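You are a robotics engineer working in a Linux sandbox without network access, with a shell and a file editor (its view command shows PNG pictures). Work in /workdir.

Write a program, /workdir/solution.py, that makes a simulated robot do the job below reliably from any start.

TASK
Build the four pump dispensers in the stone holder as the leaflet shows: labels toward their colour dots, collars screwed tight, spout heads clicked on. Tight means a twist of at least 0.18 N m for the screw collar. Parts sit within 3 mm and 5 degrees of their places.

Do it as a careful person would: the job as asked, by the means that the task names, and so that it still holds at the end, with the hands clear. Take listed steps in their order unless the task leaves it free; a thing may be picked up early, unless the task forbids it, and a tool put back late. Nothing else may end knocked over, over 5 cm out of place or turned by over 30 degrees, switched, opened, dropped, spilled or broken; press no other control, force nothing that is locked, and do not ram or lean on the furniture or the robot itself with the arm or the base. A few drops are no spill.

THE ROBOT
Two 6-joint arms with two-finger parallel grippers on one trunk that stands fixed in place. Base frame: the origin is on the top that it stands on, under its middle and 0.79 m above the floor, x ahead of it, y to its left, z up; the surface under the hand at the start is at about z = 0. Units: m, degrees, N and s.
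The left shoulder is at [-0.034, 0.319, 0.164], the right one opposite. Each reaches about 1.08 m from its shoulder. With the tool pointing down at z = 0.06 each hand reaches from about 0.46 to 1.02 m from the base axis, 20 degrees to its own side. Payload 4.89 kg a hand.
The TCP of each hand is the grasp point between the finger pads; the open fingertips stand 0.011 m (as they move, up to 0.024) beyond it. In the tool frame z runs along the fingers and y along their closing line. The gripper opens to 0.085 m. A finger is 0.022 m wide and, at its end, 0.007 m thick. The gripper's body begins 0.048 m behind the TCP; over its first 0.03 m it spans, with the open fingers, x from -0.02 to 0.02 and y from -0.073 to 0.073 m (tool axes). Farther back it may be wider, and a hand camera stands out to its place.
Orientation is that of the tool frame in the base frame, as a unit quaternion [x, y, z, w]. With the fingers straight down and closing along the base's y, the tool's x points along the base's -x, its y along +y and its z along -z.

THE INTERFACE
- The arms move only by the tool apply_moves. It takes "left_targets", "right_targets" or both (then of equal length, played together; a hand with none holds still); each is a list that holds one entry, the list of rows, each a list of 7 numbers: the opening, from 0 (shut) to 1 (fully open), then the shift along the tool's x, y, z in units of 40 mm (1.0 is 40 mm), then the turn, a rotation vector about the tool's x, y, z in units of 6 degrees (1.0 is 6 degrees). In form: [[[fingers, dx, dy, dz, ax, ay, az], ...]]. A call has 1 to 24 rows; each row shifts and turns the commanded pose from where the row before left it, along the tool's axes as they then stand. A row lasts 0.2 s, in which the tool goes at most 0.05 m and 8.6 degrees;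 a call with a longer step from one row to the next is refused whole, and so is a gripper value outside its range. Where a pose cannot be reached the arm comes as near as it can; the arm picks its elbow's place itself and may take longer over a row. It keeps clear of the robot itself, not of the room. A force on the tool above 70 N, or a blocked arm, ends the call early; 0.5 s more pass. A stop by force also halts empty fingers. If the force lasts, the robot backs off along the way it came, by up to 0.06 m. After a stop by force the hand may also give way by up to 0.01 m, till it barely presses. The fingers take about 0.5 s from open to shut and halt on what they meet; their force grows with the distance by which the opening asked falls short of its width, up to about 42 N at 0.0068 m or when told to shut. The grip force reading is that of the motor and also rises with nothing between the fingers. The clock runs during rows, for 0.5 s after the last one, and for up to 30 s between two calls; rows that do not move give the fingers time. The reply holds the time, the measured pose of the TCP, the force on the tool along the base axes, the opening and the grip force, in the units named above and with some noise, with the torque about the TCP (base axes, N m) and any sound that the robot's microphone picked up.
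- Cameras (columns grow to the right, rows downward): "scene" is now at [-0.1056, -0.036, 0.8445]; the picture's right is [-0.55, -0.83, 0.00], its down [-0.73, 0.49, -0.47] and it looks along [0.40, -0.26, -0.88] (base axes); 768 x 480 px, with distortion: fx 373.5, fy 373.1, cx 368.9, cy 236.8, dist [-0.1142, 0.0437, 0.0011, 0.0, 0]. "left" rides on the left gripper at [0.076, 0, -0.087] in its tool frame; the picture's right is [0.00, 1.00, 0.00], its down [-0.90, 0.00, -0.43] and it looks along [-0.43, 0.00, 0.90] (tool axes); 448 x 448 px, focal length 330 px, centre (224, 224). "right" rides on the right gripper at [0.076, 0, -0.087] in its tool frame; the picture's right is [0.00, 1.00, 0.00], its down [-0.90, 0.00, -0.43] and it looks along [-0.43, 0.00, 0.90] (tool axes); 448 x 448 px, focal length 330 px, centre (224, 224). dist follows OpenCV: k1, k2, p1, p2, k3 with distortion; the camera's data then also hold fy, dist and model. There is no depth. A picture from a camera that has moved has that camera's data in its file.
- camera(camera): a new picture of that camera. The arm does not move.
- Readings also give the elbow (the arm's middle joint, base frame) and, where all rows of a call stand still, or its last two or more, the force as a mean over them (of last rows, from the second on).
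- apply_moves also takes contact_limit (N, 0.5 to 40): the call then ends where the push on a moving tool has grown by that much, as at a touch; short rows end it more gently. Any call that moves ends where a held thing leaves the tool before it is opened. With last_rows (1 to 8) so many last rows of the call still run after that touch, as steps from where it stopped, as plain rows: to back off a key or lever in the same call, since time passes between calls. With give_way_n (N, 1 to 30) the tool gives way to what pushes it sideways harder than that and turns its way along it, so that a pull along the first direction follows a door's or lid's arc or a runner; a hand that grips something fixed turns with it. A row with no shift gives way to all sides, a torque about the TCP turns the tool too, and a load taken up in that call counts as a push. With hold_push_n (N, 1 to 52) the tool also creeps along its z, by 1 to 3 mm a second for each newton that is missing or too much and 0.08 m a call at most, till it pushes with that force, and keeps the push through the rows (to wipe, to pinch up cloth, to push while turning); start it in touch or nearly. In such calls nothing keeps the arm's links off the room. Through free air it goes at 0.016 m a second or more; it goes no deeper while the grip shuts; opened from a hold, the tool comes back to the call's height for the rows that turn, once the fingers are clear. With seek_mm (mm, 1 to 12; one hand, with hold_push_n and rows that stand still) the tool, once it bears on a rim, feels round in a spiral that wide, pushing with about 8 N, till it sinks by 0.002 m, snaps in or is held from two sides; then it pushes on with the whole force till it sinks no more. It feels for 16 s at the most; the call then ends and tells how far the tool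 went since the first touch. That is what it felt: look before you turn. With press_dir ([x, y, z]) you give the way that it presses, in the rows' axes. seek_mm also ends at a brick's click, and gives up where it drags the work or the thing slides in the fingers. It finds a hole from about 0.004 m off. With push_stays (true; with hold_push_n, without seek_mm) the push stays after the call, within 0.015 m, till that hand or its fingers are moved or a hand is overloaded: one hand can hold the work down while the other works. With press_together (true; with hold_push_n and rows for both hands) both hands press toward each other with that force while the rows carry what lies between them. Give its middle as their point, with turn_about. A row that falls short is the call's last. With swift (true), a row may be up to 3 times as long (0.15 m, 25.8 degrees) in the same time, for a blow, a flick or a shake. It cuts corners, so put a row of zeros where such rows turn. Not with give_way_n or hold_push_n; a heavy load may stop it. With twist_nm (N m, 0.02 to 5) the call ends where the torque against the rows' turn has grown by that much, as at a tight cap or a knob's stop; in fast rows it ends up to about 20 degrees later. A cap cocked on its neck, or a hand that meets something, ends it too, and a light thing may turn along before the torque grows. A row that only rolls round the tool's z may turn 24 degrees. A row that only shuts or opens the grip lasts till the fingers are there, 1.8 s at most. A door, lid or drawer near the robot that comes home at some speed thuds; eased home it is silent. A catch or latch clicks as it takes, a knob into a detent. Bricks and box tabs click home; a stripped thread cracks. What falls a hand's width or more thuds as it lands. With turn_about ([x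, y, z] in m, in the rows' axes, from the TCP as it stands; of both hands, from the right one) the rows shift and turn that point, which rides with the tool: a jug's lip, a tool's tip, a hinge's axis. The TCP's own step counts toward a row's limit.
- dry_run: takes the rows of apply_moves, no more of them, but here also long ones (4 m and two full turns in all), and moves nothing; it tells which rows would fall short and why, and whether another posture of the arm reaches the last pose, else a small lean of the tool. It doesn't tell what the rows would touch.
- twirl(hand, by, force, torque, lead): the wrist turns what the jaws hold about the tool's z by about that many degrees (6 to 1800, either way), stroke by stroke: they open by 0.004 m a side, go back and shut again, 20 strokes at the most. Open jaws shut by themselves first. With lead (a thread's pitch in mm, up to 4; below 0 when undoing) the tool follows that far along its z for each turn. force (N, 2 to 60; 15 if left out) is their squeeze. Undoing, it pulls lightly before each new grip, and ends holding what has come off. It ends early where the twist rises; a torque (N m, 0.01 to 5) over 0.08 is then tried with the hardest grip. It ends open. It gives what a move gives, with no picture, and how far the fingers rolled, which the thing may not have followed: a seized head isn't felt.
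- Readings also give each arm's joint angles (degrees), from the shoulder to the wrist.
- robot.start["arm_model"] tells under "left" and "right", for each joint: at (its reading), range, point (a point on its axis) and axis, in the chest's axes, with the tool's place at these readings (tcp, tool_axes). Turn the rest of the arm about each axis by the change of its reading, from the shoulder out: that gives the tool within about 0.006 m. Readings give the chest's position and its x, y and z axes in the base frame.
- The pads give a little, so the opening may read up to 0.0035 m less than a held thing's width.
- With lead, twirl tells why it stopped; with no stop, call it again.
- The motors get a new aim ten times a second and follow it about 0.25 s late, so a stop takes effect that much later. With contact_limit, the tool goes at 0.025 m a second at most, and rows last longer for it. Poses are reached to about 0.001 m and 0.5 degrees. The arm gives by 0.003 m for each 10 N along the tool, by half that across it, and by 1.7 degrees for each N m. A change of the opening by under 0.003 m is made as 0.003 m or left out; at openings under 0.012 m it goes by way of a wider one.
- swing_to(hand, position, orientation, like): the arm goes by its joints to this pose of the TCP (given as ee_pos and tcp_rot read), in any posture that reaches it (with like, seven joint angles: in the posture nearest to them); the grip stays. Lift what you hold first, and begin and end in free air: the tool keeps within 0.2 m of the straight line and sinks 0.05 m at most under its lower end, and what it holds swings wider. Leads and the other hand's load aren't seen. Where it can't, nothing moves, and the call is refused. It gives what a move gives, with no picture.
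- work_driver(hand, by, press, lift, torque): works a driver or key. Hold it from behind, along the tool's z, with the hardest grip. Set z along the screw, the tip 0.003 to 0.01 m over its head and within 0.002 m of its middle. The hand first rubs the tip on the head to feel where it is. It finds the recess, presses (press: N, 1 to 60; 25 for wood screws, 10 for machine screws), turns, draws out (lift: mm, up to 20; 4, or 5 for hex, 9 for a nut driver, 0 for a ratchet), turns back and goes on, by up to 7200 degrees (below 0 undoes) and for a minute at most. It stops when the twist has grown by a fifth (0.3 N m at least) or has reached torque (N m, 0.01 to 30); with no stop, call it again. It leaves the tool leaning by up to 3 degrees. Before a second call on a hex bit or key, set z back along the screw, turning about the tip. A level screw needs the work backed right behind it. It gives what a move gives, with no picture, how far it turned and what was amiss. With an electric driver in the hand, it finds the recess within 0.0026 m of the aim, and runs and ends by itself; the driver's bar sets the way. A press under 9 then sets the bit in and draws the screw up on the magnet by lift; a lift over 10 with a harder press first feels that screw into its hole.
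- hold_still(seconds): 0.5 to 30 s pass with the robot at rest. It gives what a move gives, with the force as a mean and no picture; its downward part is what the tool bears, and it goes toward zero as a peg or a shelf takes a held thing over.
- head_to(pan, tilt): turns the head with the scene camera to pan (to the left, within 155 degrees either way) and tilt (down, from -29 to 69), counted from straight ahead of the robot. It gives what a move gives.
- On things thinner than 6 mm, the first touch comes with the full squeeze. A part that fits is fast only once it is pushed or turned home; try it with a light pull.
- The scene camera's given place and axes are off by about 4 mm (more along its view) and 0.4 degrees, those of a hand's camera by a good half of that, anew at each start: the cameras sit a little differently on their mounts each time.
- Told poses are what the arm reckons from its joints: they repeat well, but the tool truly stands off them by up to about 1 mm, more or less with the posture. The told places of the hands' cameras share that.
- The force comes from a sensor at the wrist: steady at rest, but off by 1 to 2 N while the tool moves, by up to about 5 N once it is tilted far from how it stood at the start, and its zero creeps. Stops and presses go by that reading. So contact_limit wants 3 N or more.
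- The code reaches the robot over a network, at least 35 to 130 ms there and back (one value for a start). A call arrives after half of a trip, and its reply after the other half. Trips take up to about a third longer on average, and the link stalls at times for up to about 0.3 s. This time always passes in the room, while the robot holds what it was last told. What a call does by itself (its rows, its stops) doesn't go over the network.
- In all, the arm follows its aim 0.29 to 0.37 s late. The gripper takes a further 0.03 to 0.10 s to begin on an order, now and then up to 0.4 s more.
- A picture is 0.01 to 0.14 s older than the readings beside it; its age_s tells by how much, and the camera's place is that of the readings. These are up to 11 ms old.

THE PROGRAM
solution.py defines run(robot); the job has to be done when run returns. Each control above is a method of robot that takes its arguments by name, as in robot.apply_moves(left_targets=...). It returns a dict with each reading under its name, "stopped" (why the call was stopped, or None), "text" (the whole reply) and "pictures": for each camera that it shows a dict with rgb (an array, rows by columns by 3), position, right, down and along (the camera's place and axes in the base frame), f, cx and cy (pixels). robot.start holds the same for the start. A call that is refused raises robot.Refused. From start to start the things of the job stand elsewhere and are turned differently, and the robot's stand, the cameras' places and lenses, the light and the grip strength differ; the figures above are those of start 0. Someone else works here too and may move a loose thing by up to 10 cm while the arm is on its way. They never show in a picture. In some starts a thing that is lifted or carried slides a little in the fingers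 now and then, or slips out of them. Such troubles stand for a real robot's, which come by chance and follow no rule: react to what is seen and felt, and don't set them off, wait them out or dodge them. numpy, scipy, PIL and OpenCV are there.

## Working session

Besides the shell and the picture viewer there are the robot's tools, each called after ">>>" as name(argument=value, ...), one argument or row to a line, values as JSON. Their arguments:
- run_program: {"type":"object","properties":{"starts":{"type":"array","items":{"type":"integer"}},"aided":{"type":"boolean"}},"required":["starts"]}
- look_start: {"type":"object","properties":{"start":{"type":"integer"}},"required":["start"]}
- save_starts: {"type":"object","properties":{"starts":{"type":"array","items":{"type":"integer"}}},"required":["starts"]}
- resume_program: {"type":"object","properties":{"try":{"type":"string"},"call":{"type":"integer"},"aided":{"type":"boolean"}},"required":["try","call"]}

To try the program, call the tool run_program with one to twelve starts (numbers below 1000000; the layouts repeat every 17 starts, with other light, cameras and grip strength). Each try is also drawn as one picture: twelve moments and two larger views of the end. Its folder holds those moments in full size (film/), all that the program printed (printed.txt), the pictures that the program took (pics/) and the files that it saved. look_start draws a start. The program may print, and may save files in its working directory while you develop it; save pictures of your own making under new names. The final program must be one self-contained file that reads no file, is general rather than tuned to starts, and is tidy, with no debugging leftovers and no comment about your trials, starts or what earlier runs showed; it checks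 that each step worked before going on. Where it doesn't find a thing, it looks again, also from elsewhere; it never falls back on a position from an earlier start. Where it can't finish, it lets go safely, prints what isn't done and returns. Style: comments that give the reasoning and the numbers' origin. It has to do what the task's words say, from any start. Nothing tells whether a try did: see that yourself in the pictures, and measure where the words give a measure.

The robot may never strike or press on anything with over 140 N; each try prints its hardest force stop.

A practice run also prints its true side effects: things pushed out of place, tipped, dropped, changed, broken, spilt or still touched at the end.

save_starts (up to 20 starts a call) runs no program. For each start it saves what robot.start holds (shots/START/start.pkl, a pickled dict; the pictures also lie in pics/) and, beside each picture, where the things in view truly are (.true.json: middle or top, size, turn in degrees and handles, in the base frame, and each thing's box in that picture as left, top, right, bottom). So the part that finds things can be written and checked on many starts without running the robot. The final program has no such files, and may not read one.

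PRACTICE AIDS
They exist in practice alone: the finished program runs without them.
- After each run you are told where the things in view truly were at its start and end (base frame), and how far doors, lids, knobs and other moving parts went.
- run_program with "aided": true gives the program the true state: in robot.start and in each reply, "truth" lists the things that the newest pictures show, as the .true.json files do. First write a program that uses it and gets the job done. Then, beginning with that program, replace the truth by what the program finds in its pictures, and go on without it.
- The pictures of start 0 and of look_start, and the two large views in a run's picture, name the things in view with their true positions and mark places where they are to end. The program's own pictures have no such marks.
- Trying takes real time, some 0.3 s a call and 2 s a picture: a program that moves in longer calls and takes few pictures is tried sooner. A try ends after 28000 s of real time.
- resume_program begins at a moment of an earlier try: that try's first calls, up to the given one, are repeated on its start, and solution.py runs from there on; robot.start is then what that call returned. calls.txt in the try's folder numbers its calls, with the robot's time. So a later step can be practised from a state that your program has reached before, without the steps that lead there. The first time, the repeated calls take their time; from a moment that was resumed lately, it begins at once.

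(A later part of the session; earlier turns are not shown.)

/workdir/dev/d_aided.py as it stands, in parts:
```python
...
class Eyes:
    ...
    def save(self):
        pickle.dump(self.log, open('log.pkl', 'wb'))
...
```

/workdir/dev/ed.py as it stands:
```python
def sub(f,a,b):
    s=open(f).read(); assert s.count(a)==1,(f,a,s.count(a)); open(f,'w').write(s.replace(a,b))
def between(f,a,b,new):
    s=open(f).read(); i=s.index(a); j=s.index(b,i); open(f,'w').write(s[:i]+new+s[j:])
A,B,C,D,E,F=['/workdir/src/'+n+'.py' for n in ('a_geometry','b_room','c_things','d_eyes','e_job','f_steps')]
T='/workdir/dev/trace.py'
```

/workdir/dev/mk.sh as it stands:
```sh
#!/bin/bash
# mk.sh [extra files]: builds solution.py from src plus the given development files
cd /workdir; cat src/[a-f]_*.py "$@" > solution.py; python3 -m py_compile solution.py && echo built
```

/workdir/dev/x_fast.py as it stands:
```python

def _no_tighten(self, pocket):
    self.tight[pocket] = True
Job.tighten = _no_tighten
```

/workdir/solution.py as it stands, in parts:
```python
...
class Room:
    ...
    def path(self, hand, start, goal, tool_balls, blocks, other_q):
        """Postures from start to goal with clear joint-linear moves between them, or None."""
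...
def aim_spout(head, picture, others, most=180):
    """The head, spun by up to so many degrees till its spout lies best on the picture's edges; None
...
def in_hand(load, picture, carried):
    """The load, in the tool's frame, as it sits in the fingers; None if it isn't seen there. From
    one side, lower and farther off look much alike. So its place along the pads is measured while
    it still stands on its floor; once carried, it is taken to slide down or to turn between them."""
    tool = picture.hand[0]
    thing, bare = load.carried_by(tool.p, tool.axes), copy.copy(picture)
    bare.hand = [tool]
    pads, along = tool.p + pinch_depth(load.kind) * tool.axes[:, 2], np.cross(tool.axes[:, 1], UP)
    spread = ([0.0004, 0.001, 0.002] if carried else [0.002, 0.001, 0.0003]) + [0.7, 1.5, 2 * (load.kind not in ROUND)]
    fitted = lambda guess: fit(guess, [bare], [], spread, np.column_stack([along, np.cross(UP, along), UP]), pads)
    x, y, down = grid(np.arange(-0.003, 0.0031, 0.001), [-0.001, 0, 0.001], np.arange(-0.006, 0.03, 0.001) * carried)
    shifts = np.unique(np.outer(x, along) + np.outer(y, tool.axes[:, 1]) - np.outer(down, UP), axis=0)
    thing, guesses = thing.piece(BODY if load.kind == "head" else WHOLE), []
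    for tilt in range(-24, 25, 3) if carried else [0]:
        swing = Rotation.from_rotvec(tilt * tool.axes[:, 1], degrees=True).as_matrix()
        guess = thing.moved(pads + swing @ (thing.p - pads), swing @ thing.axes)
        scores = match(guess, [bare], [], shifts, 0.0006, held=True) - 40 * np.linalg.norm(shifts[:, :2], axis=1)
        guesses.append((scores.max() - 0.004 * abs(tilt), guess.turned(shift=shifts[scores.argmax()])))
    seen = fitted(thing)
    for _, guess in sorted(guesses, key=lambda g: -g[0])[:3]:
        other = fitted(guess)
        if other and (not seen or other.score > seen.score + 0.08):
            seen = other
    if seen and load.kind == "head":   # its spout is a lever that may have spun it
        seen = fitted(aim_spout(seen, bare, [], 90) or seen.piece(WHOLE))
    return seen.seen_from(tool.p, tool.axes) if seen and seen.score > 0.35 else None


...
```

```bash
cd /workdir; export OMP_NUM_THREADS=1 OPENBLAS_NUM_THREADS=1; python3 - <<'EOF'
import sys; sys.path.insert(0,'/workdir/dev')
from ed import *
sub(D,'''# its spout is a lever that may have spun it
        seen = fitted(aim_spout(seen, bare, [], 90) or''','''# it may have spun in the fingers, till its spout met one
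        seen = fitted(aim_spout(seen, bare, [], 60) or''')
EOF
dev/mk.sh; awk 'length>120' solution.py; grep -n -i "debug\|trial\|start [0-9]\|earlier" solution.py; python3 -m pyflakes solution.py 2>&1 | head; python3 dev/headtest.py held 30; md5sum solution.py
```

```text
built
python3.13: No module named pyflakes
OFFSET 30.0 n 259 none 0 yaw rms 0.48 >3.5: 0 dp [0.7 1.4 2.2] 0.41s
0e1649afcd46aaa4c5b33c9642872d15  solution.py
```

>>> run_program(
  starts=[110,111,112,113,114,115],
)

```text
start 110: the program ran to its end; ended at 1074 s after 396 calls; force stops 0; side effects: none; picture: runs/039_start110/film.png
truly, at the start (base frame, m): stone holder middle [0.333, -0.136, 0.016], turned -62.0 degrees; square bottle middle [0.416, 0.093, 0.053], turned -88.0 degrees; square bottle middle [0.337, 0.168, 0.053], turned -88.0 degrees; square bottle middle [0.414, 0.171, 0.053], turned -88.0 degrees; square bottle middle [0.339, 0.09, 0.053], turned -88.0 degrees; dip tube pump middle [0.273, -0.393, 0.06], turned -88.0 degrees; dip tube pump middle [0.339, -0.391, 0.06], turned -88.0 degrees; dip tube pump middle [0.405, -0.389, 0.06], turned -88.0 degrees; spout head middle [0.266, 0.14, 0.016], turned 95.0 degrees; screw collar middle [0.296, -0.349, 0.015], turned 102.0 degrees; spout head middle [0.188, 0.037, 0.01], turned -167.0 degrees; screw collar middle [0.338, -0.484, 0.009], turned -95.0 degrees; spout head middle [0.178, 0.138, 0.016], turned -20.0 degrees; screw collar middle [0.392, -0.482, 0.009], turned -140.0 degrees; spout head middle [0.196, -0.19, 0.01], turned 154.0 degrees; bottle cap middle [0.559, -0.143, 0.185], turned -88.0 degrees
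truly, at the end (base frame, m): stone holder middle [0.333, -0.136, 0.016], turned -62.0 degrees; square bottle middle [0.286, -0.046, 0.057], turned -62.0 degrees; square bottle middle [0.318, -0.106, 0.057], turned -61.0 degrees; square bottle middle [0.348, -0.167, 0.057], turned -61.0 degrees; square bottle middle [0.38, -0.227, 0.057], turned -62.0 degrees; dip tube pump middle [0.379, -0.227, 0.084], turned -81.0 degrees; dip tube pump middle [0.349, -0.167, 0.084], turned 10.0 degrees; screw collar middle [0.38, -0.227, 0.099], turned -170.0 degrees; spout head middle [0.34, -0.171, 0.133], turned -62.0 degrees; screw collar middle [0.348, -0.167, 0.099], turned 129.0 degrees; spout head middle [0.277, -0.051, 0.133], turned -63.0 degrees; screw collar middle [0.286, -0.046, 0.099], turned -30.0 degrees; spout head middle [0.37, -0.231, 0.133], turned -62.0 degrees; screw collar middle [0.318, -0.106, 0.099], turned -90.0 degrees; spout head middle [0.309, -0.111, 0.133], turned -62.0 degrees; flip lid middle [0.535, 0.102, 0.179], turned to -0.0 degrees (shut 0.0, open 150.0)
truly, parts that move: flip lid turns from 0 (shut) to 150 (open) degrees: -0 at the start, -0 to -0 on the way, -0 at the end
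All four dispensers are built.

start 111: the program ran to its end; ended at 1184 s after 439 calls; force stops 0; side effects: none; picture: runs/039_start111/film.png
truly, at the start (base frame, m): stone holder middle [0.317, -0.255, 0.016], turned -8.0 degrees; square bottle middle [0.441, -0.025, 0.053], turned -90.0 degrees; square bottle middle [0.364, 0.053, 0.053], turned -90.0 degrees; square bottle middle [0.441, 0.053, 0.053], turned -90.0 degrees; square bottle middle [0.364, -0.025, 0.053], turned -90.0 degrees; dip tube pump middle [0.338, -0.493, 0.06], turned -90.0 degrees; dip tube pump middle [0.404, -0.493, 0.06], turned -90.0 degrees; screw collar middle [0.206, -0.435, 0.015], turned -90.0 degrees; spout head middle [0.287, 0.024, 0.016], turned -152.0 degrees; spout head middle [0.274, -0.052, 0.016], turned 58.0 degrees; screw collar middle [0.4, -0.547, 0.009], turned -72.0 degrees; spout head middle [0.229, 0.025, 0.016], turned 8.0 degrees; screw collar middle [0.404, -0.435, 0.015], turned -90.0 degrees; spout head middle [0.201, -0.121, 0.01], turned -40.0 degrees; flip lid middle [0.535, 0.002, 0.179], turned to -0.0 degrees (shut 0.0, open 150.0); bottle cap middle [0.561, -0.124, 0.15], turned -87.0 degrees
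truly, at the end (base frame, m): stone holder middle [0.317, -0.255, 0.016], turned -8.0 degrees; square bottle middle [0.216, -0.24, 0.057], turned -10.0 degrees; square bottle middle [0.283, -0.25, 0.057], turned -10.0 degrees; square bottle middle [0.351, -0.26, 0.057], turned -8.0 degrees; square bottle middle [0.419, -0.269, 0.057], turned -8.0 degrees; dip tube pump middle [0.418, -0.269, 0.084], turned -46.0 degrees; screw collar middle [0.216, -0.24, 0.099], turned -131.0 degrees; spout head middle [0.214, -0.251, 0.133], turned -8.0 degrees; screw collar middle [0.283, -0.25, 0.099], turned -82.0 degrees; spout head middle [0.282, -0.261, 0.133], turned -8.0 degrees; screw collar middle [0.419, -0.269, 0.099], turned -1.0 degrees; spout head middle [0.351, -0.27, 0.133], turned -8.0 degrees; screw collar middle [0.351, -0.26, 0.099], turned -26.0 degrees; spout head middle [0.416, -0.279, 0.133], turned -8.0 degrees; spray bottle middle [0.6, 0.5, 0.135], turned -75.0 degrees; face cloth middle [0.341, 0.409, 0.003], its own corners [[0.178, 0.559, 0.004], [0.191, 0.257, 0.004], [0.495, 0.265, 0.003], [0.481, 0.566, 0.006]], 100% lying open
truly, parts that move: flip lid turns from 0 (shut) to 150 (open) degrees: -0 at the start, -0 to -0 on the way, -0 at the end; spray bottle trigger turns from 0 (shut) to 20 (open) degrees: -0 at the start, -0 to -0 on the way, -0 at the end
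All four dispensers are built.

start 112: the program ran to its end; ended at 1120 s after 404 calls; force stops 0; side effects: none; picture: runs/039_start112/film.png
truly, at the start (base frame, m): stone holder middle [0.255, -0.209, 0.016], turned 179.0 degrees; square bottle middle [0.42, 0.079, 0.053], turned -90.0 degrees; square bottle middle [0.24, 0.145, 0.053], turned -177.0 degrees; square bottle middle [0.379, 0.165, 0.053], turned -50.0 degrees; square bottle middle [0.343, 0.079, 0.053], turned -90.0 degrees; dip tube pump middle [0.338, -0.393, 0.06], turned -90.0 degrees; dip tube pump middle [0.404, -0.393, 0.06], turned -90.0 degrees; spout head middle [0.265, 0.222, 0.01], turned 153.0 degrees; screw collar middle [0.272, -0.335, 0.015], turned -90.0 degrees; spout head middle [0.188, -0.005, 0.01], turned -171.0 degrees; screw collar middle [0.316, -0.483, 0.009], turned -27.0 degrees; spout head middle [0.183, 0.209, 0.01], turned 79.0 degrees; screw collar middle [0.404, -0.335, 0.015], turned -90.0 degrees; spout head middle [0.219, -0.059, 0.01], turned -103.0 degrees; bottle cap middle [0.559, -0.143, 0.185], turned -88.0 degrees; bottle cap middle [0.561, -0.024, 0.15], turned -87.0 degrees
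truly, at the end (base frame, m): stone holder middle [0.255, -0.209, 0.016], turned 179.0 degrees; square bottle middle [0.357, -0.212, 0.057], turned 176.0 degrees; square bottle middle [0.289, -0.21, 0.057], turned 176.0 degrees; square bottle middle [0.22, -0.208, 0.057], turned 178.0 degrees; square bottle middle [0.153, -0.207, 0.057], turned 179.0 degrees; dip tube pump middle [0.22, -0.209, 0.084], turned 4.0 degrees; screw collar middle [0.22, -0.208, 0.099], turned 146.0 degrees; spout head middle [0.22, -0.199, 0.133], turned 179.0 degrees; screw collar middle [0.289, -0.21, 0.099], turned -94.0 degrees; spout head middle [0.357, -0.202, 0.133], turned 178.0 degrees; screw collar middle [0.153, -0.207, 0.099], turned -180.0 degrees; spout head middle [0.153, -0.197, 0.133], turned 179.0 degrees; screw collar middle [0.357, -0.212, 0.099], turned -25.0 degrees; spout head middle [0.288, -0.201, 0.133], turned 179.0 degrees; flip lid middle [0.535, 0.102, 0.179], turned to -0.0 degrees (shut 0.0, open 150.0); nail brush middle [0.4, 0.27, 0.017], turned -20.0 degrees
truly, parts that move: flip lid turns from 0 (shut) to 150 (open) degrees: -0 at the start, -0 to -0 on the way, -0 at the end
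All four dispensers are built.

start 113: the program ran to its end; ended at 1105 s after 400 calls; force stops 0; side effects: none; picture: runs/039_start113/film.png
truly, at the start (base frame, m): stone holder middle [0.295, -0.231, 0.016], turned -94.0 degrees; square bottle middle [0.42, -0.021, 0.053], turned -90.0 degrees; square bottle middle [0.339, 0.072, 0.053], turned -176.0 degrees; square bottle middle [0.42, 0.057, 0.053], turned -90.0 degrees; square bottle middle [0.318, -0.017, 0.053], turned -120.0 degrees; dip tube pump middle [0.404, -0.493, 0.06], turned -90.0 degrees; screw collar middle [0.206, -0.435, 0.015], turned -90.0 degrees; spout head middle [0.164, 0.126, 0.01], turned -141.0 degrees; screw collar middle [0.184, -0.379, 0.009], turned 70.0 degrees; spout head middle [0.194, -0.099, 0.01], turned -149.0 degrees; screw collar middle [0.338, -0.435, 0.015], turned -90.0 degrees; spout head middle [0.189, 0.044, 0.016], turned -81.0 degrees; spout head middle [0.207, -0.21, 0.01], turned 7.0 degrees; flip lid middle [0.535, 0.002, 0.179], turned to -0.0 degrees (shut 0.0, open 150.0); bottle cap middle [0.561, -0.124, 0.15], turned -87.0 degrees; lotion bottle middle [0.535, 0.002, 0.087], turned -90.0 degrees
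truly, at the end (base frame, m): stone holder middle [0.295, -0.231, 0.016], turned -94.0 degrees; square bottle middle [0.302, -0.129, 0.057], turned -92.0 degrees; square bottle middle [0.298, -0.198, 0.057], turned -94.0 degrees; square bottle middle [0.292, -0.265, 0.057], turned -93.0 degrees; square bottle middle [0.288, -0.333, 0.057], turned -94.0 degrees; dip tube pump middle [0.288, -0.333, 0.084], turned -53.0 degrees; dip tube pump middle [0.293, -0.265, 0.084], turned -33.0 degrees; dip tube pump middle [0.297, -0.197, 0.084], turned -43.0 degrees; screw collar middle [0.292, -0.265, 0.099], turned 164.0 degrees; spout head middle [0.287, -0.196, 0.133], turned -94.0 degrees; screw collar middle [0.288, -0.333, 0.099], turned -2.0 degrees; spout head middle [0.292, -0.13, 0.133], turned -94.0 degrees; screw collar middle [0.298, -0.198, 0.099], turned -6.0 degrees; spout head middle [0.283, -0.264, 0.133], turned -94.0 degrees; screw collar middle [0.302, -0.129, 0.099], turned 172.0 degrees; spout head middle [0.278, -0.332, 0.133], turned -94.0 degrees
truly, parts that move: flip lid turns from 0 (shut) to 150 (open) degrees: -0 at the start, -0 to -0 on the way, -0 at the end
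All four dispensers are built.

start 114: the program ran to its end; ended at 1275 s after 500 calls; force stops 0; side effects: none; picture: runs/039_start114/film.png
truly, at the start (base frame, m): stone holder middle [0.272, -0.199, 0.016], turned -3.0 degrees; square bottle middle [0.43, 0.082, 0.053], turned -90.0 degrees; square bottle middle [0.353, 0.16, 0.053], turned -90.0 degrees; square bottle middle [0.43, 0.16, 0.053], turned -90.0 degrees; square bottle middle [0.353, 0.082, 0.053], turned -90.0 degrees; dip tube pump middle [0.272, -0.393, 0.06], turned -90.0 degrees; dip tube pump middle [0.338, -0.393, 0.06], turned -90.0 degrees; dip tube pump middle [0.404, -0.393, 0.06], turned -90.0 degrees; spout head middle [0.22, 0.114, 0.016], turned 112.0 degrees; screw collar middle [0.272, -0.335, 0.015], turned -90.0 degrees; spout head middle [0.283, 0.053, 0.016], turned 0.0 degrees; screw collar middle [0.417, -0.463, 0.009], turned 168.0 degrees; spout head middle [0.174, 0.21, 0.01], turned 64.0 degrees; screw collar middle [0.404, -0.335, 0.015], turned -90.0 degrees; spout head middle [0.199, -0.109, 0.01], turned -54.0 degrees; bottle cap middle [0.559, -0.143, 0.185], turned -88.0 degrees
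truly, at the end (base frame, m): stone holder middle [0.272, -0.199, 0.016], turned -3.0 degrees; square bottle middle [0.17, -0.193, 0.057], turned -3.0 degrees; square bottle middle [0.238, -0.198, 0.057], turned -3.0 degrees; square bottle middle [0.306, -0.202, 0.057], turned -3.0 degrees; square bottle middle [0.374, -0.206, 0.057], turned -3.0 degrees; dip tube pump middle [0.238, -0.199, 0.084], turned 17.0 degrees; screw collar middle [0.17, -0.193, 0.099], turned 133.0 degrees; spout head middle [0.305, -0.211, 0.133], turned -3.0 degrees; screw collar middle [0.238, -0.198, 0.099], turned -91.0 degrees; spout head middle [0.373, -0.217, 0.133], turned -2.0 degrees; screw collar middle [0.374, -0.206, 0.099], turned -135.0 degrees; spout head middle [0.169, -0.202, 0.133], turned -3.0 degrees; screw collar middle [0.306, -0.202, 0.099], turned -13.0 degrees; spout head middle [0.237, -0.209, 0.133], turned -5.0 degrees; flip lid middle [0.535, 0.102, 0.179], turned to -0.0 degrees (shut 0.0, open 150.0); nail brush middle [0.4, 0.27, 0.017], turned -20.0 degrees
truly, parts that move: flip lid turns from 0 (shut) to 150 (open) degrees: -0 at the start, -0 to -0 on the way, -0 at the end
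Trouble: a head is not where it was.
Once more: a head does not go in.
Once more: a head does not go in.
Once more: a head does not go in.
Trouble: a head does not go in.
Trouble: a head is not where it was.
All four dispensers are built.

start 115: the program ran to its end; ended at 1063 s after 400 calls; force stops 0; side effects: none; picture: runs/039_start115/film.png
truly, at the start (base frame, m): stone holder middle [0.304, -0.186, 0.016], turned -153.0 degrees; square bottle middle [0.42, 0.029, 0.053], turned -90.0 degrees; square bottle middle [0.343, 0.107, 0.053], turned -90.0 degrees; square bottle middle [0.42, 0.107, 0.053], turned -90.0 degrees; square bottle middle [0.343, 0.029, 0.053], turned -90.0 degrees; dip tube pump middle [0.404, -0.443, 0.06], turned -90.0 degrees; spout head middle [0.238, 0.094, 0.016], turned -3.0 degrees; spout head middle [0.259, 0.02, 0.016], turned 8.0 degrees; screw collar middle [0.385, -0.526, 0.009], turned -27.0 degrees; spout head middle [0.209, 0.174, 0.01], turned 137.0 degrees; screw collar middle [0.34, -0.373, 0.015], turned -81.0 degrees; spout head middle [0.192, 0.04, 0.016], turned -66.0 degrees; flip lid middle [0.535, 0.052, 0.179], turned to -0.0 degrees (shut 0.0, open 150.0); bottle cap middle [0.561, -0.074, 0.15], turned -87.0 degrees; lotion bottle middle [0.535, 0.052, 0.087], turned -90.0 degrees; bottle cap middle [0.559, -0.193, 0.185], turned -88.0 degrees
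truly, at the end (base frame, m): stone holder middle [0.304, -0.186, 0.016], turned -153.0 degrees; square bottle middle [0.395, -0.14, 0.057], turned -153.0 degrees; square bottle middle [0.335, -0.171, 0.057], turned -154.0 degrees; square bottle middle [0.274, -0.202, 0.057], turned -154.0 degrees; square bottle middle [0.214, -0.232, 0.057], turned -153.0 degrees; dip tube pump middle [0.214, -0.232, 0.084], turned -70.0 degrees; screw collar middle [0.214, -0.232, 0.099], turned -74.0 degrees; spout head middle [0.33, -0.162, 0.133], turned -153.0 degrees; screw collar middle [0.274, -0.202, 0.099], turned 78.0 degrees; spout head middle [0.209, -0.224, 0.133], turned -152.0 degrees; screw collar middle [0.395, -0.14, 0.099], turned 29.0 degrees; spout head middle [0.39, -0.131, 0.133], turned -153.0 degrees; screw collar middle [0.335, -0.171, 0.099], turned -39.0 degrees; spout head middle [0.271, -0.194, 0.133], turned -153.0 degrees; nail brush middle [0.4, 0.22, 0.017], turned -20.0 degrees; flip lid middle [0.535, 0.052, 0.179], turned to -0.0 degrees (shut 0.0, open 150.0)
truly, parts that move: flip lid turns from 0 (shut) to 150 (open) degrees: -0 at the start, -0 to -0 on the way, -0 at the end
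All four dispensers are built.
```

```bash
cd /workdir; ls runs/039_start114; ls runs/039_start114/pics | wc -l; sed -n 1,5p runs/039_start114/calls.txt | cut -c1-300; grep -n -i "seek" runs/039_start114/calls.txt | cut -c1-200; cat dev/sheet.py; cat dev/endpics.py
```

```text
calls.txt
film
film.png
pics
printed.txt
solution.py
248
1 6.5 s apply_moves
2 12.1 s apply_moves
3 13.9 s apply_moves
4 16.2 s apply_moves
5 16.3 s camera
"""sheet.py out run first count : contact sheet of the program's pictures"""
import sys, glob, re
from PIL import Image, ImageDraw
out, run, a, n = sys.argv[1], sys.argv[2], int(sys.argv[3]), int(sys.argv[4])
files = sorted(glob.glob(f'/workdir/runs/{run}/pics/*.png'), key=lambda f:int(re.findall(r'(\d+)_',f.split('/')[-1])[0]))
files = [f for f in files if 'scene' not in f][a:a+n]
W=256; N=7
sheet = Image.new('RGB', (W*N, W*((len(files)+N-1)//N)))
for k, f in enumerate(files):
    im = Image.open(f).convert('RGB').resize((W,W)).point(lambda v: 255*(v/255)**0.7); ImageDraw.Draw(im).text((4,4), f'{a+k}: '+f.split('/')[-1], fill=(255,255,0))
    sheet.paste(im, (k%N*W, k//N*W))
sheet.save(out)
"""endpics.py out run... : for each run the hand pictures that see the holder's front best, late in the run"""
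import sys, glob, json, re, numpy as np
from PIL import Image, ImageDraw
out, runs = sys.argv[1], sys.argv[2:]
W=448; N=4
sheet = Image.new('RGB', (W*N, W*len(runs)))
for r, run in enumerate(runs):
    files = sorted(glob.glob(f'/workdir/runs/{run}/pics/*.png'), key=lambda f:int(re.findall(r'(\d+)_',f.split('/')[-1])[0]))
    files = [f for f in files if 'scene' not in f]
    for k, f in enumerate([files[i] for i in (-1,-3,-9,-15)]):
        im = Image.open(f).convert('RGB'); ImageDraw.Draw(im).text((4,4), run+' '+f.split('/')[-1], fill=(255,255,0))
        sheet.paste(im, (k*W, r*W))
sheet.save(out)
```

```bash
cd /workdir; ls runs/039_start114/pics/*.png | wc -l; python3 dev/sheet.py tmp/s.png 039_start114 84 42; sed -n '400,500p' runs/039_start114/calls.txt | tr '\n' ';' | sed 's/apply_moves/m/g; s/ s / /g'
```

```text
124
400 1075.2 camera;401 1079.2 m;402 1079.2 camera;403 1096.5 m;404 1096.5 camera;405 1101.7 m;406 1102.8 m;407 1102.8 camera;408 1104.8 m;409 1105.8 m;410 1107.7 m;411 1108.7 m;412 1108.8 camera;413 1111.3 m;414 1115.7 m;415 1115.8 camera;416 1117.7 m;417 1119.5 m;418 1120.5 m;419 1120.6 camera;420 1122.1 m;421 1123.2 m;422 1124.2 m;423 1125.3 m;424 1126.9 m;425 1127.0 camera;426 1128.6 m;427 1130.5 m;428 1131.5 m;429 1131.6 camera;430 1133.1 m;431 1134.1 m;432 1135.1 m;433 1136.2 m;434 1137.8 m;435 1137.9 camera;436 1139.6 m;437 1141.4 m;438 1142.5 m;439 1142.5 camera;440 1144.0 m;441 1145.1 m;442 1146.1 m;443 1147.2 m;444 1148.8 m;445 1148.9 camera;446 1150.5 m;447 1152.2 m;448 1152.3 camera;449 1153.8 m;450 1154.8 m;451 1155.9 m;452 1157.0 m;453 1174.2 m;454 1175.3 m;455 1178.5 m;456 1179.6 m;457 1184.6 m;458 1185.7 m;459 1187.1 m;460 1190.7 m;461 1190.7 camera;462 1195.5 m;463 1195.5 camera;464 1199.8 m;465 1200.9 m;466 1201.0 camera;467 1203.0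 m;468 1204.5 m;469 1204.6 camera;470 1214.2 m;471 1214.3 camera;472 1218.2 m;473 1218.2 camera;474 1235.2 m;475 1235.3 camera;476 1240.5 m;477 1241.5 m;478 1241.6 camera;479 1243.8 m;480 1244.9 m;481 1246.5 m;482 1247.6 m;483 1247.6 camera;484 1250.2 m;485 1254.5 m;486 1254.6 camera;487 1256.5 m;488 1258.4 m;489 1259.4 m;490 1259.5 camera;491 1261.0 m;492 1262.0 m;493 1263.3 m;494 1265.0 m;495 1266.0 m;496 1267.2 m;497 1267.3 camera;498 1269.5 m;499 1273.8 m;500 1274.9 m;
```

View /workdir/tmp/s.png

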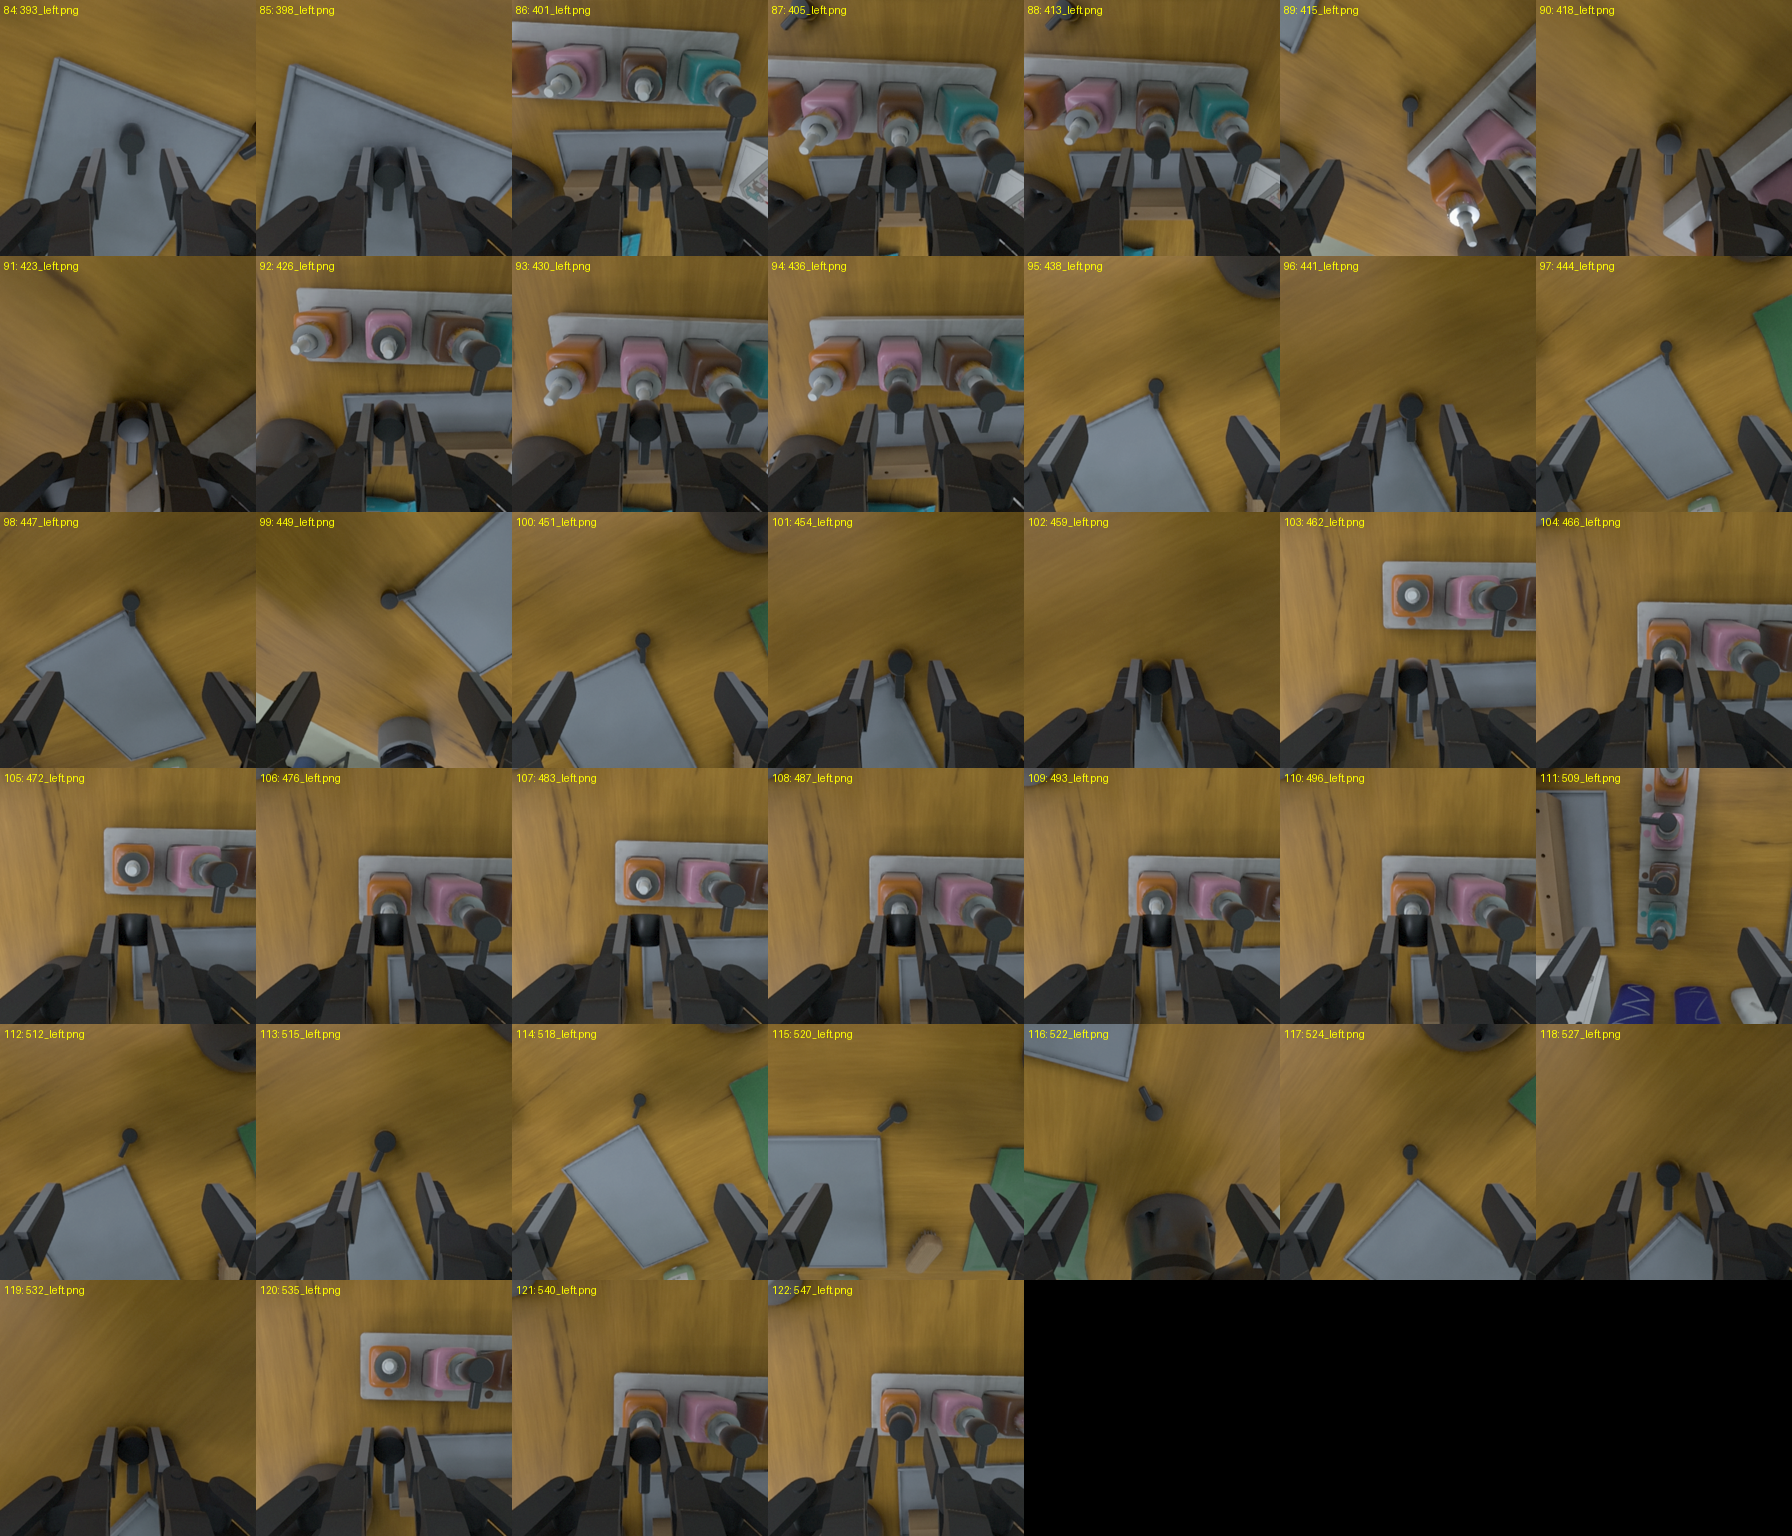

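```bash
cd /workdir; python3 - <<'EOF'
from PIL import Image, ImageDraw
ns=['438','441','451','454','459','462','466','472']
S=Image.new('RGB',(448*4,448*2))
for k,n in enumerate(ns):
    im=Image.open(f'runs/039_start114/pics/{n}_left.png').convert('RGB').point(lambda v:255*(v/255)**0.6).crop((124,150,348,374)).resize((448,448),Image.BICUBIC)
    ImageDraw.Draw(im).text((4,4),n,fill=(255,255,0)); S.paste(im,(k%4*448,k//4*448))
S.save('tmp/s.png')
EOF
ls runs/039_start114/pics | tail -5; cat runs/039_start114/pics/441_left.json; grep -n camera runs/039_start114/calls.txt | sed -n '92,106p' | tr '\n' ';'
```

```text
535_left.png
540_left.json
540_left.png
547_left.json
547_left.png
{"position": [0.1234, 0.2361, 0.1679], "right": [0.4367, 0.8996, -0.0009], "down": [0.8848, -0.4292, 0.1817], "along": [0.1631, -0.0802, -0.9834], "f": 329.8, "cx": 224.0, "cy": 224.0, "age_s": 0.067}384:384 1043.6 s camera;390:390 1050.9 s camera;392:392 1055.7 s camera;395:395 1062.0 s camera;398:398 1066.0 s camera;400:400 1075.2 s camera;402:402 1079.2 s camera;404:404 1096.5 s camera;407:407 1102.8 s camera;412:412 1108.8 s camera;415:415 1115.8 s camera;419:419 1120.6 s camera;425:425 1127.0 s camera;429:429 1131.6 s camera;435:435 1137.9 s camera;
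```

View /workdir/tmp/s.png

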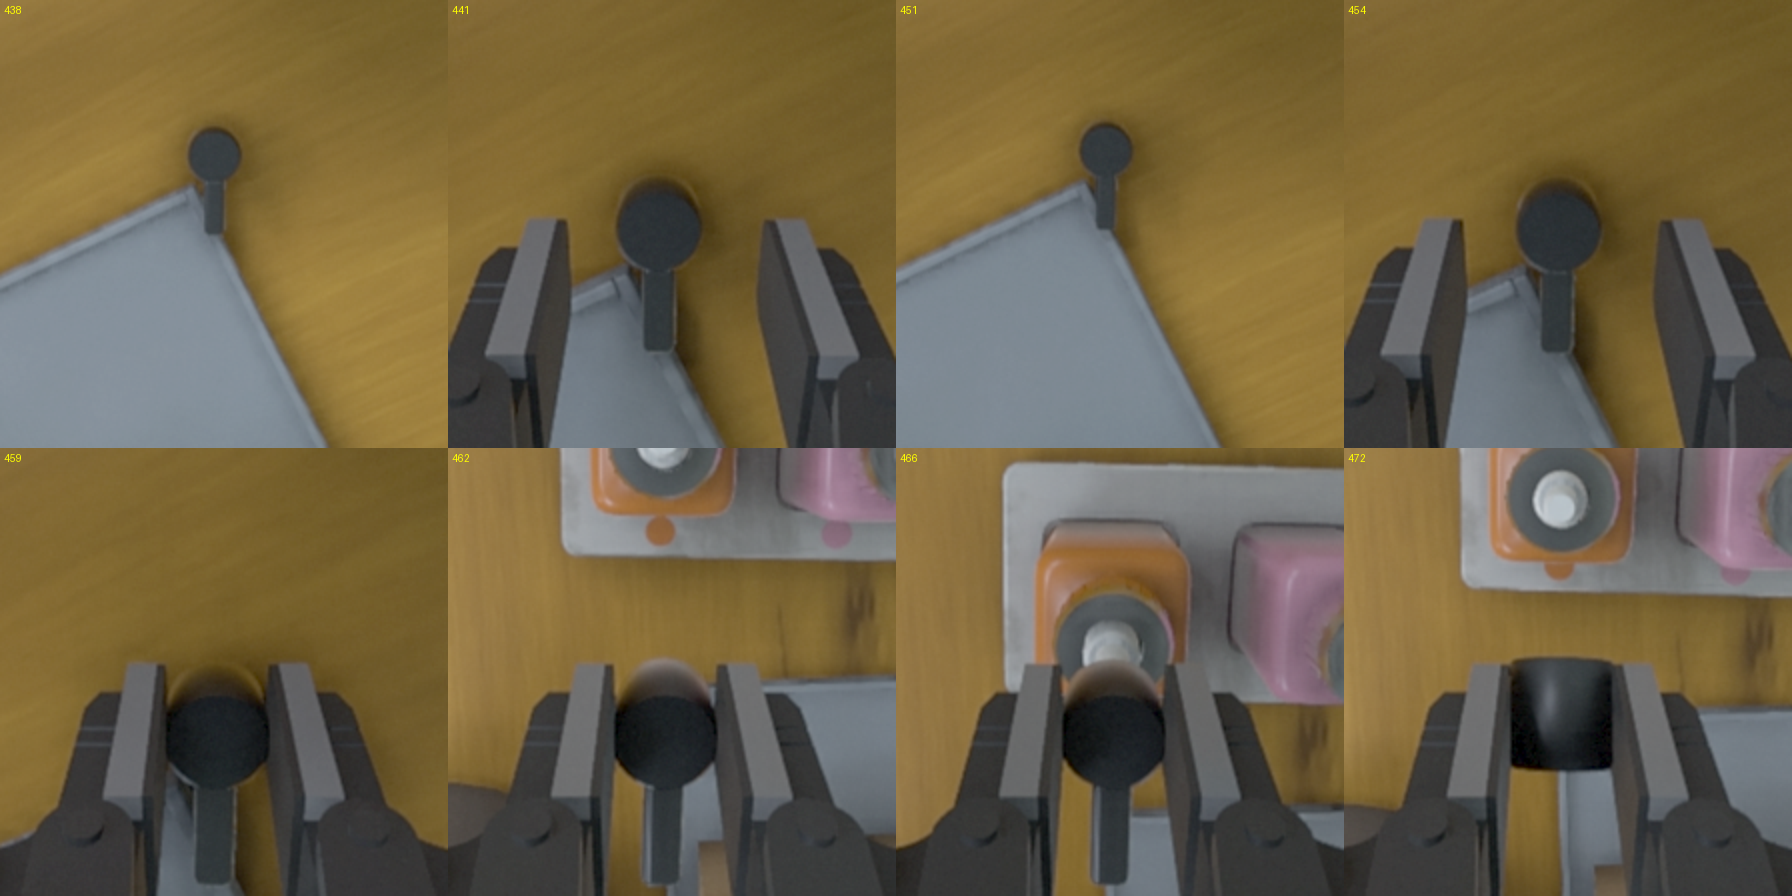

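```bash
cd /workdir; dev/mk.sh dev/trace.py dev/x_fast.py
```

```text
built
```

>>> run_program(
  starts=[114,106],
  aided=true,
)

```text
start 114: the program ran to its end; ended at 663 s after 357 calls; force stops 0; side effects: none; picture: runs/040_start114/film.png
truly, at the start (base frame, m): stone holder middle [0.272, -0.199, 0.016], turned -3.0 degrees; square bottle middle [0.43, 0.082, 0.053], turned -90.0 degrees; square bottle middle [0.353, 0.16, 0.053], turned -90.0 degrees; square bottle middle [0.43, 0.16, 0.053], turned -90.0 degrees; square bottle middle [0.353, 0.082, 0.053], turned -90.0 degrees; dip tube pump middle [0.272, -0.393, 0.06], turned -90.0 degrees; dip tube pump middle [0.338, -0.393, 0.06], turned -90.0 degrees; dip tube pump middle [0.404, -0.393, 0.06], turned -90.0 degrees; spout head middle [0.22, 0.114, 0.016], turned 112.0 degrees; screw collar middle [0.272, -0.335, 0.015], turned -90.0 degrees; spout head middle [0.283, 0.053, 0.016], turned 0.0 degrees; screw collar middle [0.417, -0.463, 0.009], turned 168.0 degrees; spout head middle [0.174, 0.21, 0.01], turned 64.0 degrees; screw collar middle [0.404, -0.335, 0.015], turned -90.0 degrees; spout head middle [0.199, -0.109, 0.01], turned -54.0 degrees; bottle cap middle [0.559, -0.143, 0.185], turned -88.0 degrees
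truly, at the end (base frame, m): stone holder middle [0.272, -0.199, 0.016], turned -3.0 degrees; square bottle middle [0.17, -0.194, 0.057], turned -3.0 degrees; square bottle middle [0.238, -0.197, 0.057], turned -3.0 degrees; square bottle middle [0.306, -0.201, 0.057], turned -2.0 degrees; square bottle middle [0.374, -0.205, 0.057], turned -4.0 degrees; dip tube pump middle [0.239, -0.198, 0.084], turned 17.0 degrees; screw collar middle [0.17, -0.194, 0.108], turned 145.0 degrees; spout head middle [0.307, -0.212, 0.133], turned -3.0 degrees; screw collar middle [0.238, -0.197, 0.108], turned -80.0 degrees; spout head middle [0.373, -0.216, 0.133], turned -3.0 degrees; screw collar middle [0.374, -0.205, 0.108], turned -142.0 degrees; spout head middle [0.17, -0.204, 0.133], turned -3.0 degrees; screw collar middle [0.306, -0.201, 0.108], turned 1.0 degrees; spout head middle [0.238, -0.208, 0.133], turned -3.0 degrees; flip lid middle [0.535, 0.102, 0.179], turned to -0.0 degrees (shut 0.0, open 150.0); nail brush middle [0.4, 0.27, 0.017], turned -20.0 degrees
truly, parts that move: flip lid turns from 0 (shut) to 150 (open) degrees: -0 at the start, -0 to -0 on the way, -0 at the end
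.5 -197.1  122.5] y-3 cpu 113 real 669
    measure pic[79] head moved [ 0.2  0.4 -0.1] 0 sc 0.85 (no truth)
    feel #312 t594 False off [-0.   0.2 -0.1] f [-0.1  0.7 -0.4] w 35.9
    measure pic[79, 80] head moved [0.2 0.1 0. ] -0 sc 0.91 ERR [-0.1  0.1 -0. ] -0
    feel #314 t597 False off [-0.1 -0.4  0.3] f [ 0.   0.3 -0.5] w 35.9
    feel #316 t600 False off [ 0.1 -0.1 -0.1] f [-0.1  0.6 -0.7] w 35.9
    in_hand pic81 moved [-0.1 -0.2 -0.4] turn [-0.3 -0.5  0.3] sc 0.86 ERR [-0.2 -0.  -0.1] -0
    in_hand pic82 moved [ 0.   0.7 -0.3] turn [0.  2.6 0.2] sc 0.75 (no truth)
    measure pic[82] pump moved [1.3 0.6 0. ] 0 sc 0.75 ERR [-0.6 -0.3  0. ]
    feel #323 t611 False off [-0.   0.6  0.5] f [-0.3  0.5 -0.6] w 20.0
    in_hand pic83 moved [ 0. -0.  0.] turn [-0.  -0.1  0.1] sc 0.74 (no truth)
    feel #326 t613 False off [-0.5 -0.6  0.6] f [ 0.   0.6 -0.7] w 20.0
    feel #328 t616 True off [-0.   0.5 15.9] f [-0.1  0.6 -0.9] w 20.0
      #329 t617 apply_moves ['heard: snap']
    feel #329 t617 False off [ 0.3 -1.1  7.5] f [ 0.   1.6 15.2] w 20.0
    measure pic[84] head moved [-0.3 -0.5  0. ] 0 sc 0.58 (no truth)
PICK #332 t620 left head [164.1 215.1  -1.3] y64 heading 154 lean 15 cost 12 -> 0 head [ 169.6 -193.3  122.5] y-3 cpu 120 real 727
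    measure pic[85] head moved [ 0.9 -0.3  1.3] 0 sc 0.77 ERR [0.  0.5 0. ] 0
    feel #335 t630 False off [0.8 0.2 0.1] f [ 0.9  0.8 -0.5] w 35.9
    measure pic[85, 86] head moved [ 0.1 -0.2  0. ] 0 sc 0.78 ERR [0.2 0.3 0. ] 1
    feel #338 t634 False off [-0.2  0.1  0.1] f [ 0.4  0.9 -0.4] w 35.9
    feel #339 t635 False off [-0.  -0.  -0.4] f [ 0.4  0.8 -0.6] w 35.9
    in_hand pic87 moved [ 0.1  0.1 -0.1] turn [ 0.1  0.8 -0.3] sc 0.77 ERR [ 0.4  0.4 -0.1] 1
    in_hand pic88 moved [-0.2  0.1 -0. ] turn [-0.2  0.3  1.2] sc 0.78 ERR [-0.4  0.2 -0.2] -1 truetilt 1
    measure pic[88] pump moved [2.  0.3 0. ] 0 sc 0.81 ERR [-1.   0.4  0. ]
    feel #346 t648 False off [-0.4  0.6  0.1] f [ 0.4  1.5 -0.3] w 20.0
    in_hand pic89 moved [-0.   0.   0.3] turn [ 0.  -0.1 -0.1] sc 0.81 ERR [-0.6 -0.1  0.2] 0 truetilt 1
    feel #349 t650 False off [0.3 0.2 0.1] f [ 0.7  1.3 -0.3] w 20.0
    feel #350 t652 True off [ 0.2  0.4 16.4] f [ 0.4  0.8 -0.9] w 20.0
      #351 t653 apply_moves ['heard: snap']
    feel #351 t653 True off [ 0.4 -1.1  8.5] f [0.3 0.9 1.4] w 20.0
    measure pic[90] head moved [ 0.  -0.7  0. ] 1 sc 0.70 ERR [-0.4 -0.3 -0.5] 1 truetilt 1
All four dispensers are built.
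END #357 t663 cpu 125 real 781

start 106: the program ran to its end; ended at 758 s after 377 calls; force stops 0; side effects: none; picture: runs/040_start106/film.png
truly, at the start (base frame, m): stone holder middle [0.327, -0.336, 0.016], turned 110.0 degrees; square bottle middle [0.42, -0.121, 0.053], turned -90.0 degrees; square bottle middle [0.343, -0.043, 0.053], turned -90.0 degrees; square bottle middle [0.42, -0.043, 0.053], turned -90.0 degrees; square bottle middle [0.324, -0.127, 0.053], turned 54.0 degrees; dip tube pump middle [0.206, -0.593, 0.06], turned -90.0 degrees; dip tube pump middle [0.404, -0.593, 0.06], turned -90.0 degrees; screw collar middle [0.225, -0.654, 0.009], turned -74.0 degrees; spout head middle [0.167, 0.014, 0.01], turned -26.0 degrees; spout head middle [0.258, -0.096, 0.016], turned -109.0 degrees; spout head middle [0.318, 0.013, 0.01], turned 85.0 degrees; screw collar middle [0.343, -0.66, 0.009], turned 167.0 degrees; spout head middle [0.201, -0.121, 0.016], turned -90.0 degrees; flip lid middle [0.535, -0.098, 0.179], turned to -0.0 degrees (shut 0.0, open 150.0); lotion bottle middle [0.535, -0.098, 0.087], turned -90.0 degrees; bottle cap middle [0.561, -0.224, 0.15], turned -87.0 degrees
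truly, at the end (base frame, m): stone holder middle [0.327, -0.336, 0.016], turned 110.0 degrees; square bottle middle [0.362, -0.432, 0.057], turned 109.0 degrees; square bottle middle [0.339, -0.367, 0.057], turned 111.0 degrees; square bottle middle [0.315, -0.304, 0.057], turned 109.0 degrees; square bottle middle [0.291, -0.241, 0.057], turned 110.0 degrees; screw collar middle [0.291, -0.241, 0.108], turned 17.0 degrees; spout head middle [0.349, -0.364, 0.133], turned 110.0 degrees; screw collar middle [0.315, -0.304, 0.108], turned -126.0 degrees; spout head middle [0.301, -0.239, 0.133], turned 111.0 degrees; screw collar middle [0.339, -0.367, 0.108], turned -38.0 degrees; spout head middle [0.372, -0.428, 0.133], turned 112.0 degrees; screw collar middle [0.362, -0.432, 0.108], turned -163.0 degrees; spout head middle [0.325, -0.299, 0.133], turned 111.0 degrees; spray bottle middle [0.6, 0.4, 0.135], turned -75.0 degrees; face cloth middle [0.341, 0.309, 0.003], its own corners [[0.178, 0.459, 0.004], [0.191, 0.157, 0.004], [0.495, 0.165, 0.003], [0.481, 0.466, 0.006]], 100% lying open; sponge middle [0.6, 0.25, 0.016]
truly, parts that move: flip lid turns from 0 (shut) to 150 (open) degrees: -0 at the start, -0 to -0 on the way, -0 at the end; spray bottle trigger turns from 0 (shut) to 20 (open) degrees: -0 at the start, -0 to -0 on the way, -0 at the end; wipes lid turns from 0 (shut) to 172 (open) degrees: 163.2 at the start, 163.2 to 163.2 on the way, 163.2 at the end
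  0. ] -1
    feel #329 t668 False off [ 0.1  0.2 -0.1] f [-0.3 -0.4  0.7] w 36.4
    measure pic[88, 89] head moved [-0.2  0.   0. ] 0 sc 0.70 ERR [-0.9 -0.1  0. ] -0
    feel #331 t670 False off [ 0.3 -0.3  0. ] f [-0.1 -0.2  0.4] w 36.4
    feel #332 t672 False off [-0.1 -0.4  0.6] f [-0.2  0.2  0.4] w 36.4
    in_hand pic90 moved [-0.  -0.  -0.2] turn [ 0.7  1.9 -0.3] sc 0.70 ERR [0.3 0.2 0. ] -0 truetilt 1
    in_hand pic91 moved [-0.4  0.  -0. ] turn [ 0.3 -0.9 -0.4] sc 0.74 ERR [-0.1  0.  -0.6] 0 truetilt 2
    measure pic[91] pump moved [-1.1  0.4  0. ] 0 sc 0.71 ERR [-0.7  0.2 -0. ]
    feel #340 t689 False off [-0.2 -0.1  0.6] f [ 0.  -0.4  0.9] w 20.0
    in_hand pic92 moved [-0.2 -0.1 -0.3] turn [0.1 0.  0. ] sc 0.72 ERR [-0.7 -0.4 -0.8] -0 truetilt 1
    feel #343 t692 False off [0.7 0.2 0.2] f [ 0.  -0.2  0.8] w 20.0
    feel #345 t694 True off [ 0.2 -0.4 15. ] f [-0.1 -0.3  0.2] w 20.0
      #346 t696 apply_moves ['heard: snap']
    feel #346 t696 True off [1.  0.  7.4] f [-0.5 -0.7  2.1] w 20.0
    measure pic[93] head moved [ 1.2 -0.2  0. ] 1 sc 0.71 ERR [-0.1  0.6 -0.5] 1 truetilt 1
PICK #349 t698 right head [ 210.7 -122.     6.4] y-90 heading -0 lean 0 cost 3 -> 2 head [ 314.9 -304.1  122.5] y110 cpu 127 real 799
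    measure pic[94] head moved [-0.5  1.3 -0.4] 1 sc 0.85 ERR [-0.7  0.3  0. ] 0
    feel #353 t717 False off [ 0.   0.3 -0.1] f [ 0.  -0.1  1. ] w 36.0
    measure pic[94, 95] head moved [ 0.2 -0.2  0. ] -1 sc 0.68 ERR [-0.5  0.1  0. ] -0
    feel #355 t719 False off [ 0.8  0.  -0.2] f [-0.1 -0.8  0.7] w 36.0
    feel #357 t722 False off [-0.5 -0.6 -0.1] f [-0.1 -0.1  0.7] w 36.0
    in_hand pic96 moved [-0.2  0.1  0.1] turn [-0.1  0.3 -2. ] sc 0.67 ERR [-0.7  0.3 -0.9] 1 truetilt 1
    in_hand pic97 moved [-0.2 -0.  -0.5] turn [-0.   1.9  0.4] sc 0.68 ERR [-0.6 -0.2 -1.4] -0
    measure pic[97] pump moved [0.4 0.4 0. ] 0 sc 0.72 ERR [ 0.5  0.2 -0. ]
    feel #364 t736 False off [ 0.1 -0.4  0.4] f [-0.2 -0.5  0.9] w 20.0
    in_hand pic98 moved [ 0.2  0.1 -0.1] turn [-0.  -0.1 -0. ] sc 0.67 ERR [ 0.2  0.4 -1.7] -1 truetilt 2
    feel #367 t739 False off [-0.4  0.3  0.4] f [-0.2 -0.1  1.1] w 20.0
    feel #369 t742 True off [ 0.5 -0.1 14.9] f [ 0.5 -0.6  0.5] w 20.0
      #370 t743 apply_moves ['heard: snap']
    feel #370 t743 True off [0.6 0.1 7.5] f [-0.5  0.2  2.4] w 20.0
    measure pic[99] head moved [ 0.6 -0.4  0. ] 0 sc 0.72 ERR [-0.5 -0.6 -0.5] -0 truetilt 1
All four dispensers are built.
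END #377 t758 cpu 133 real 862
```

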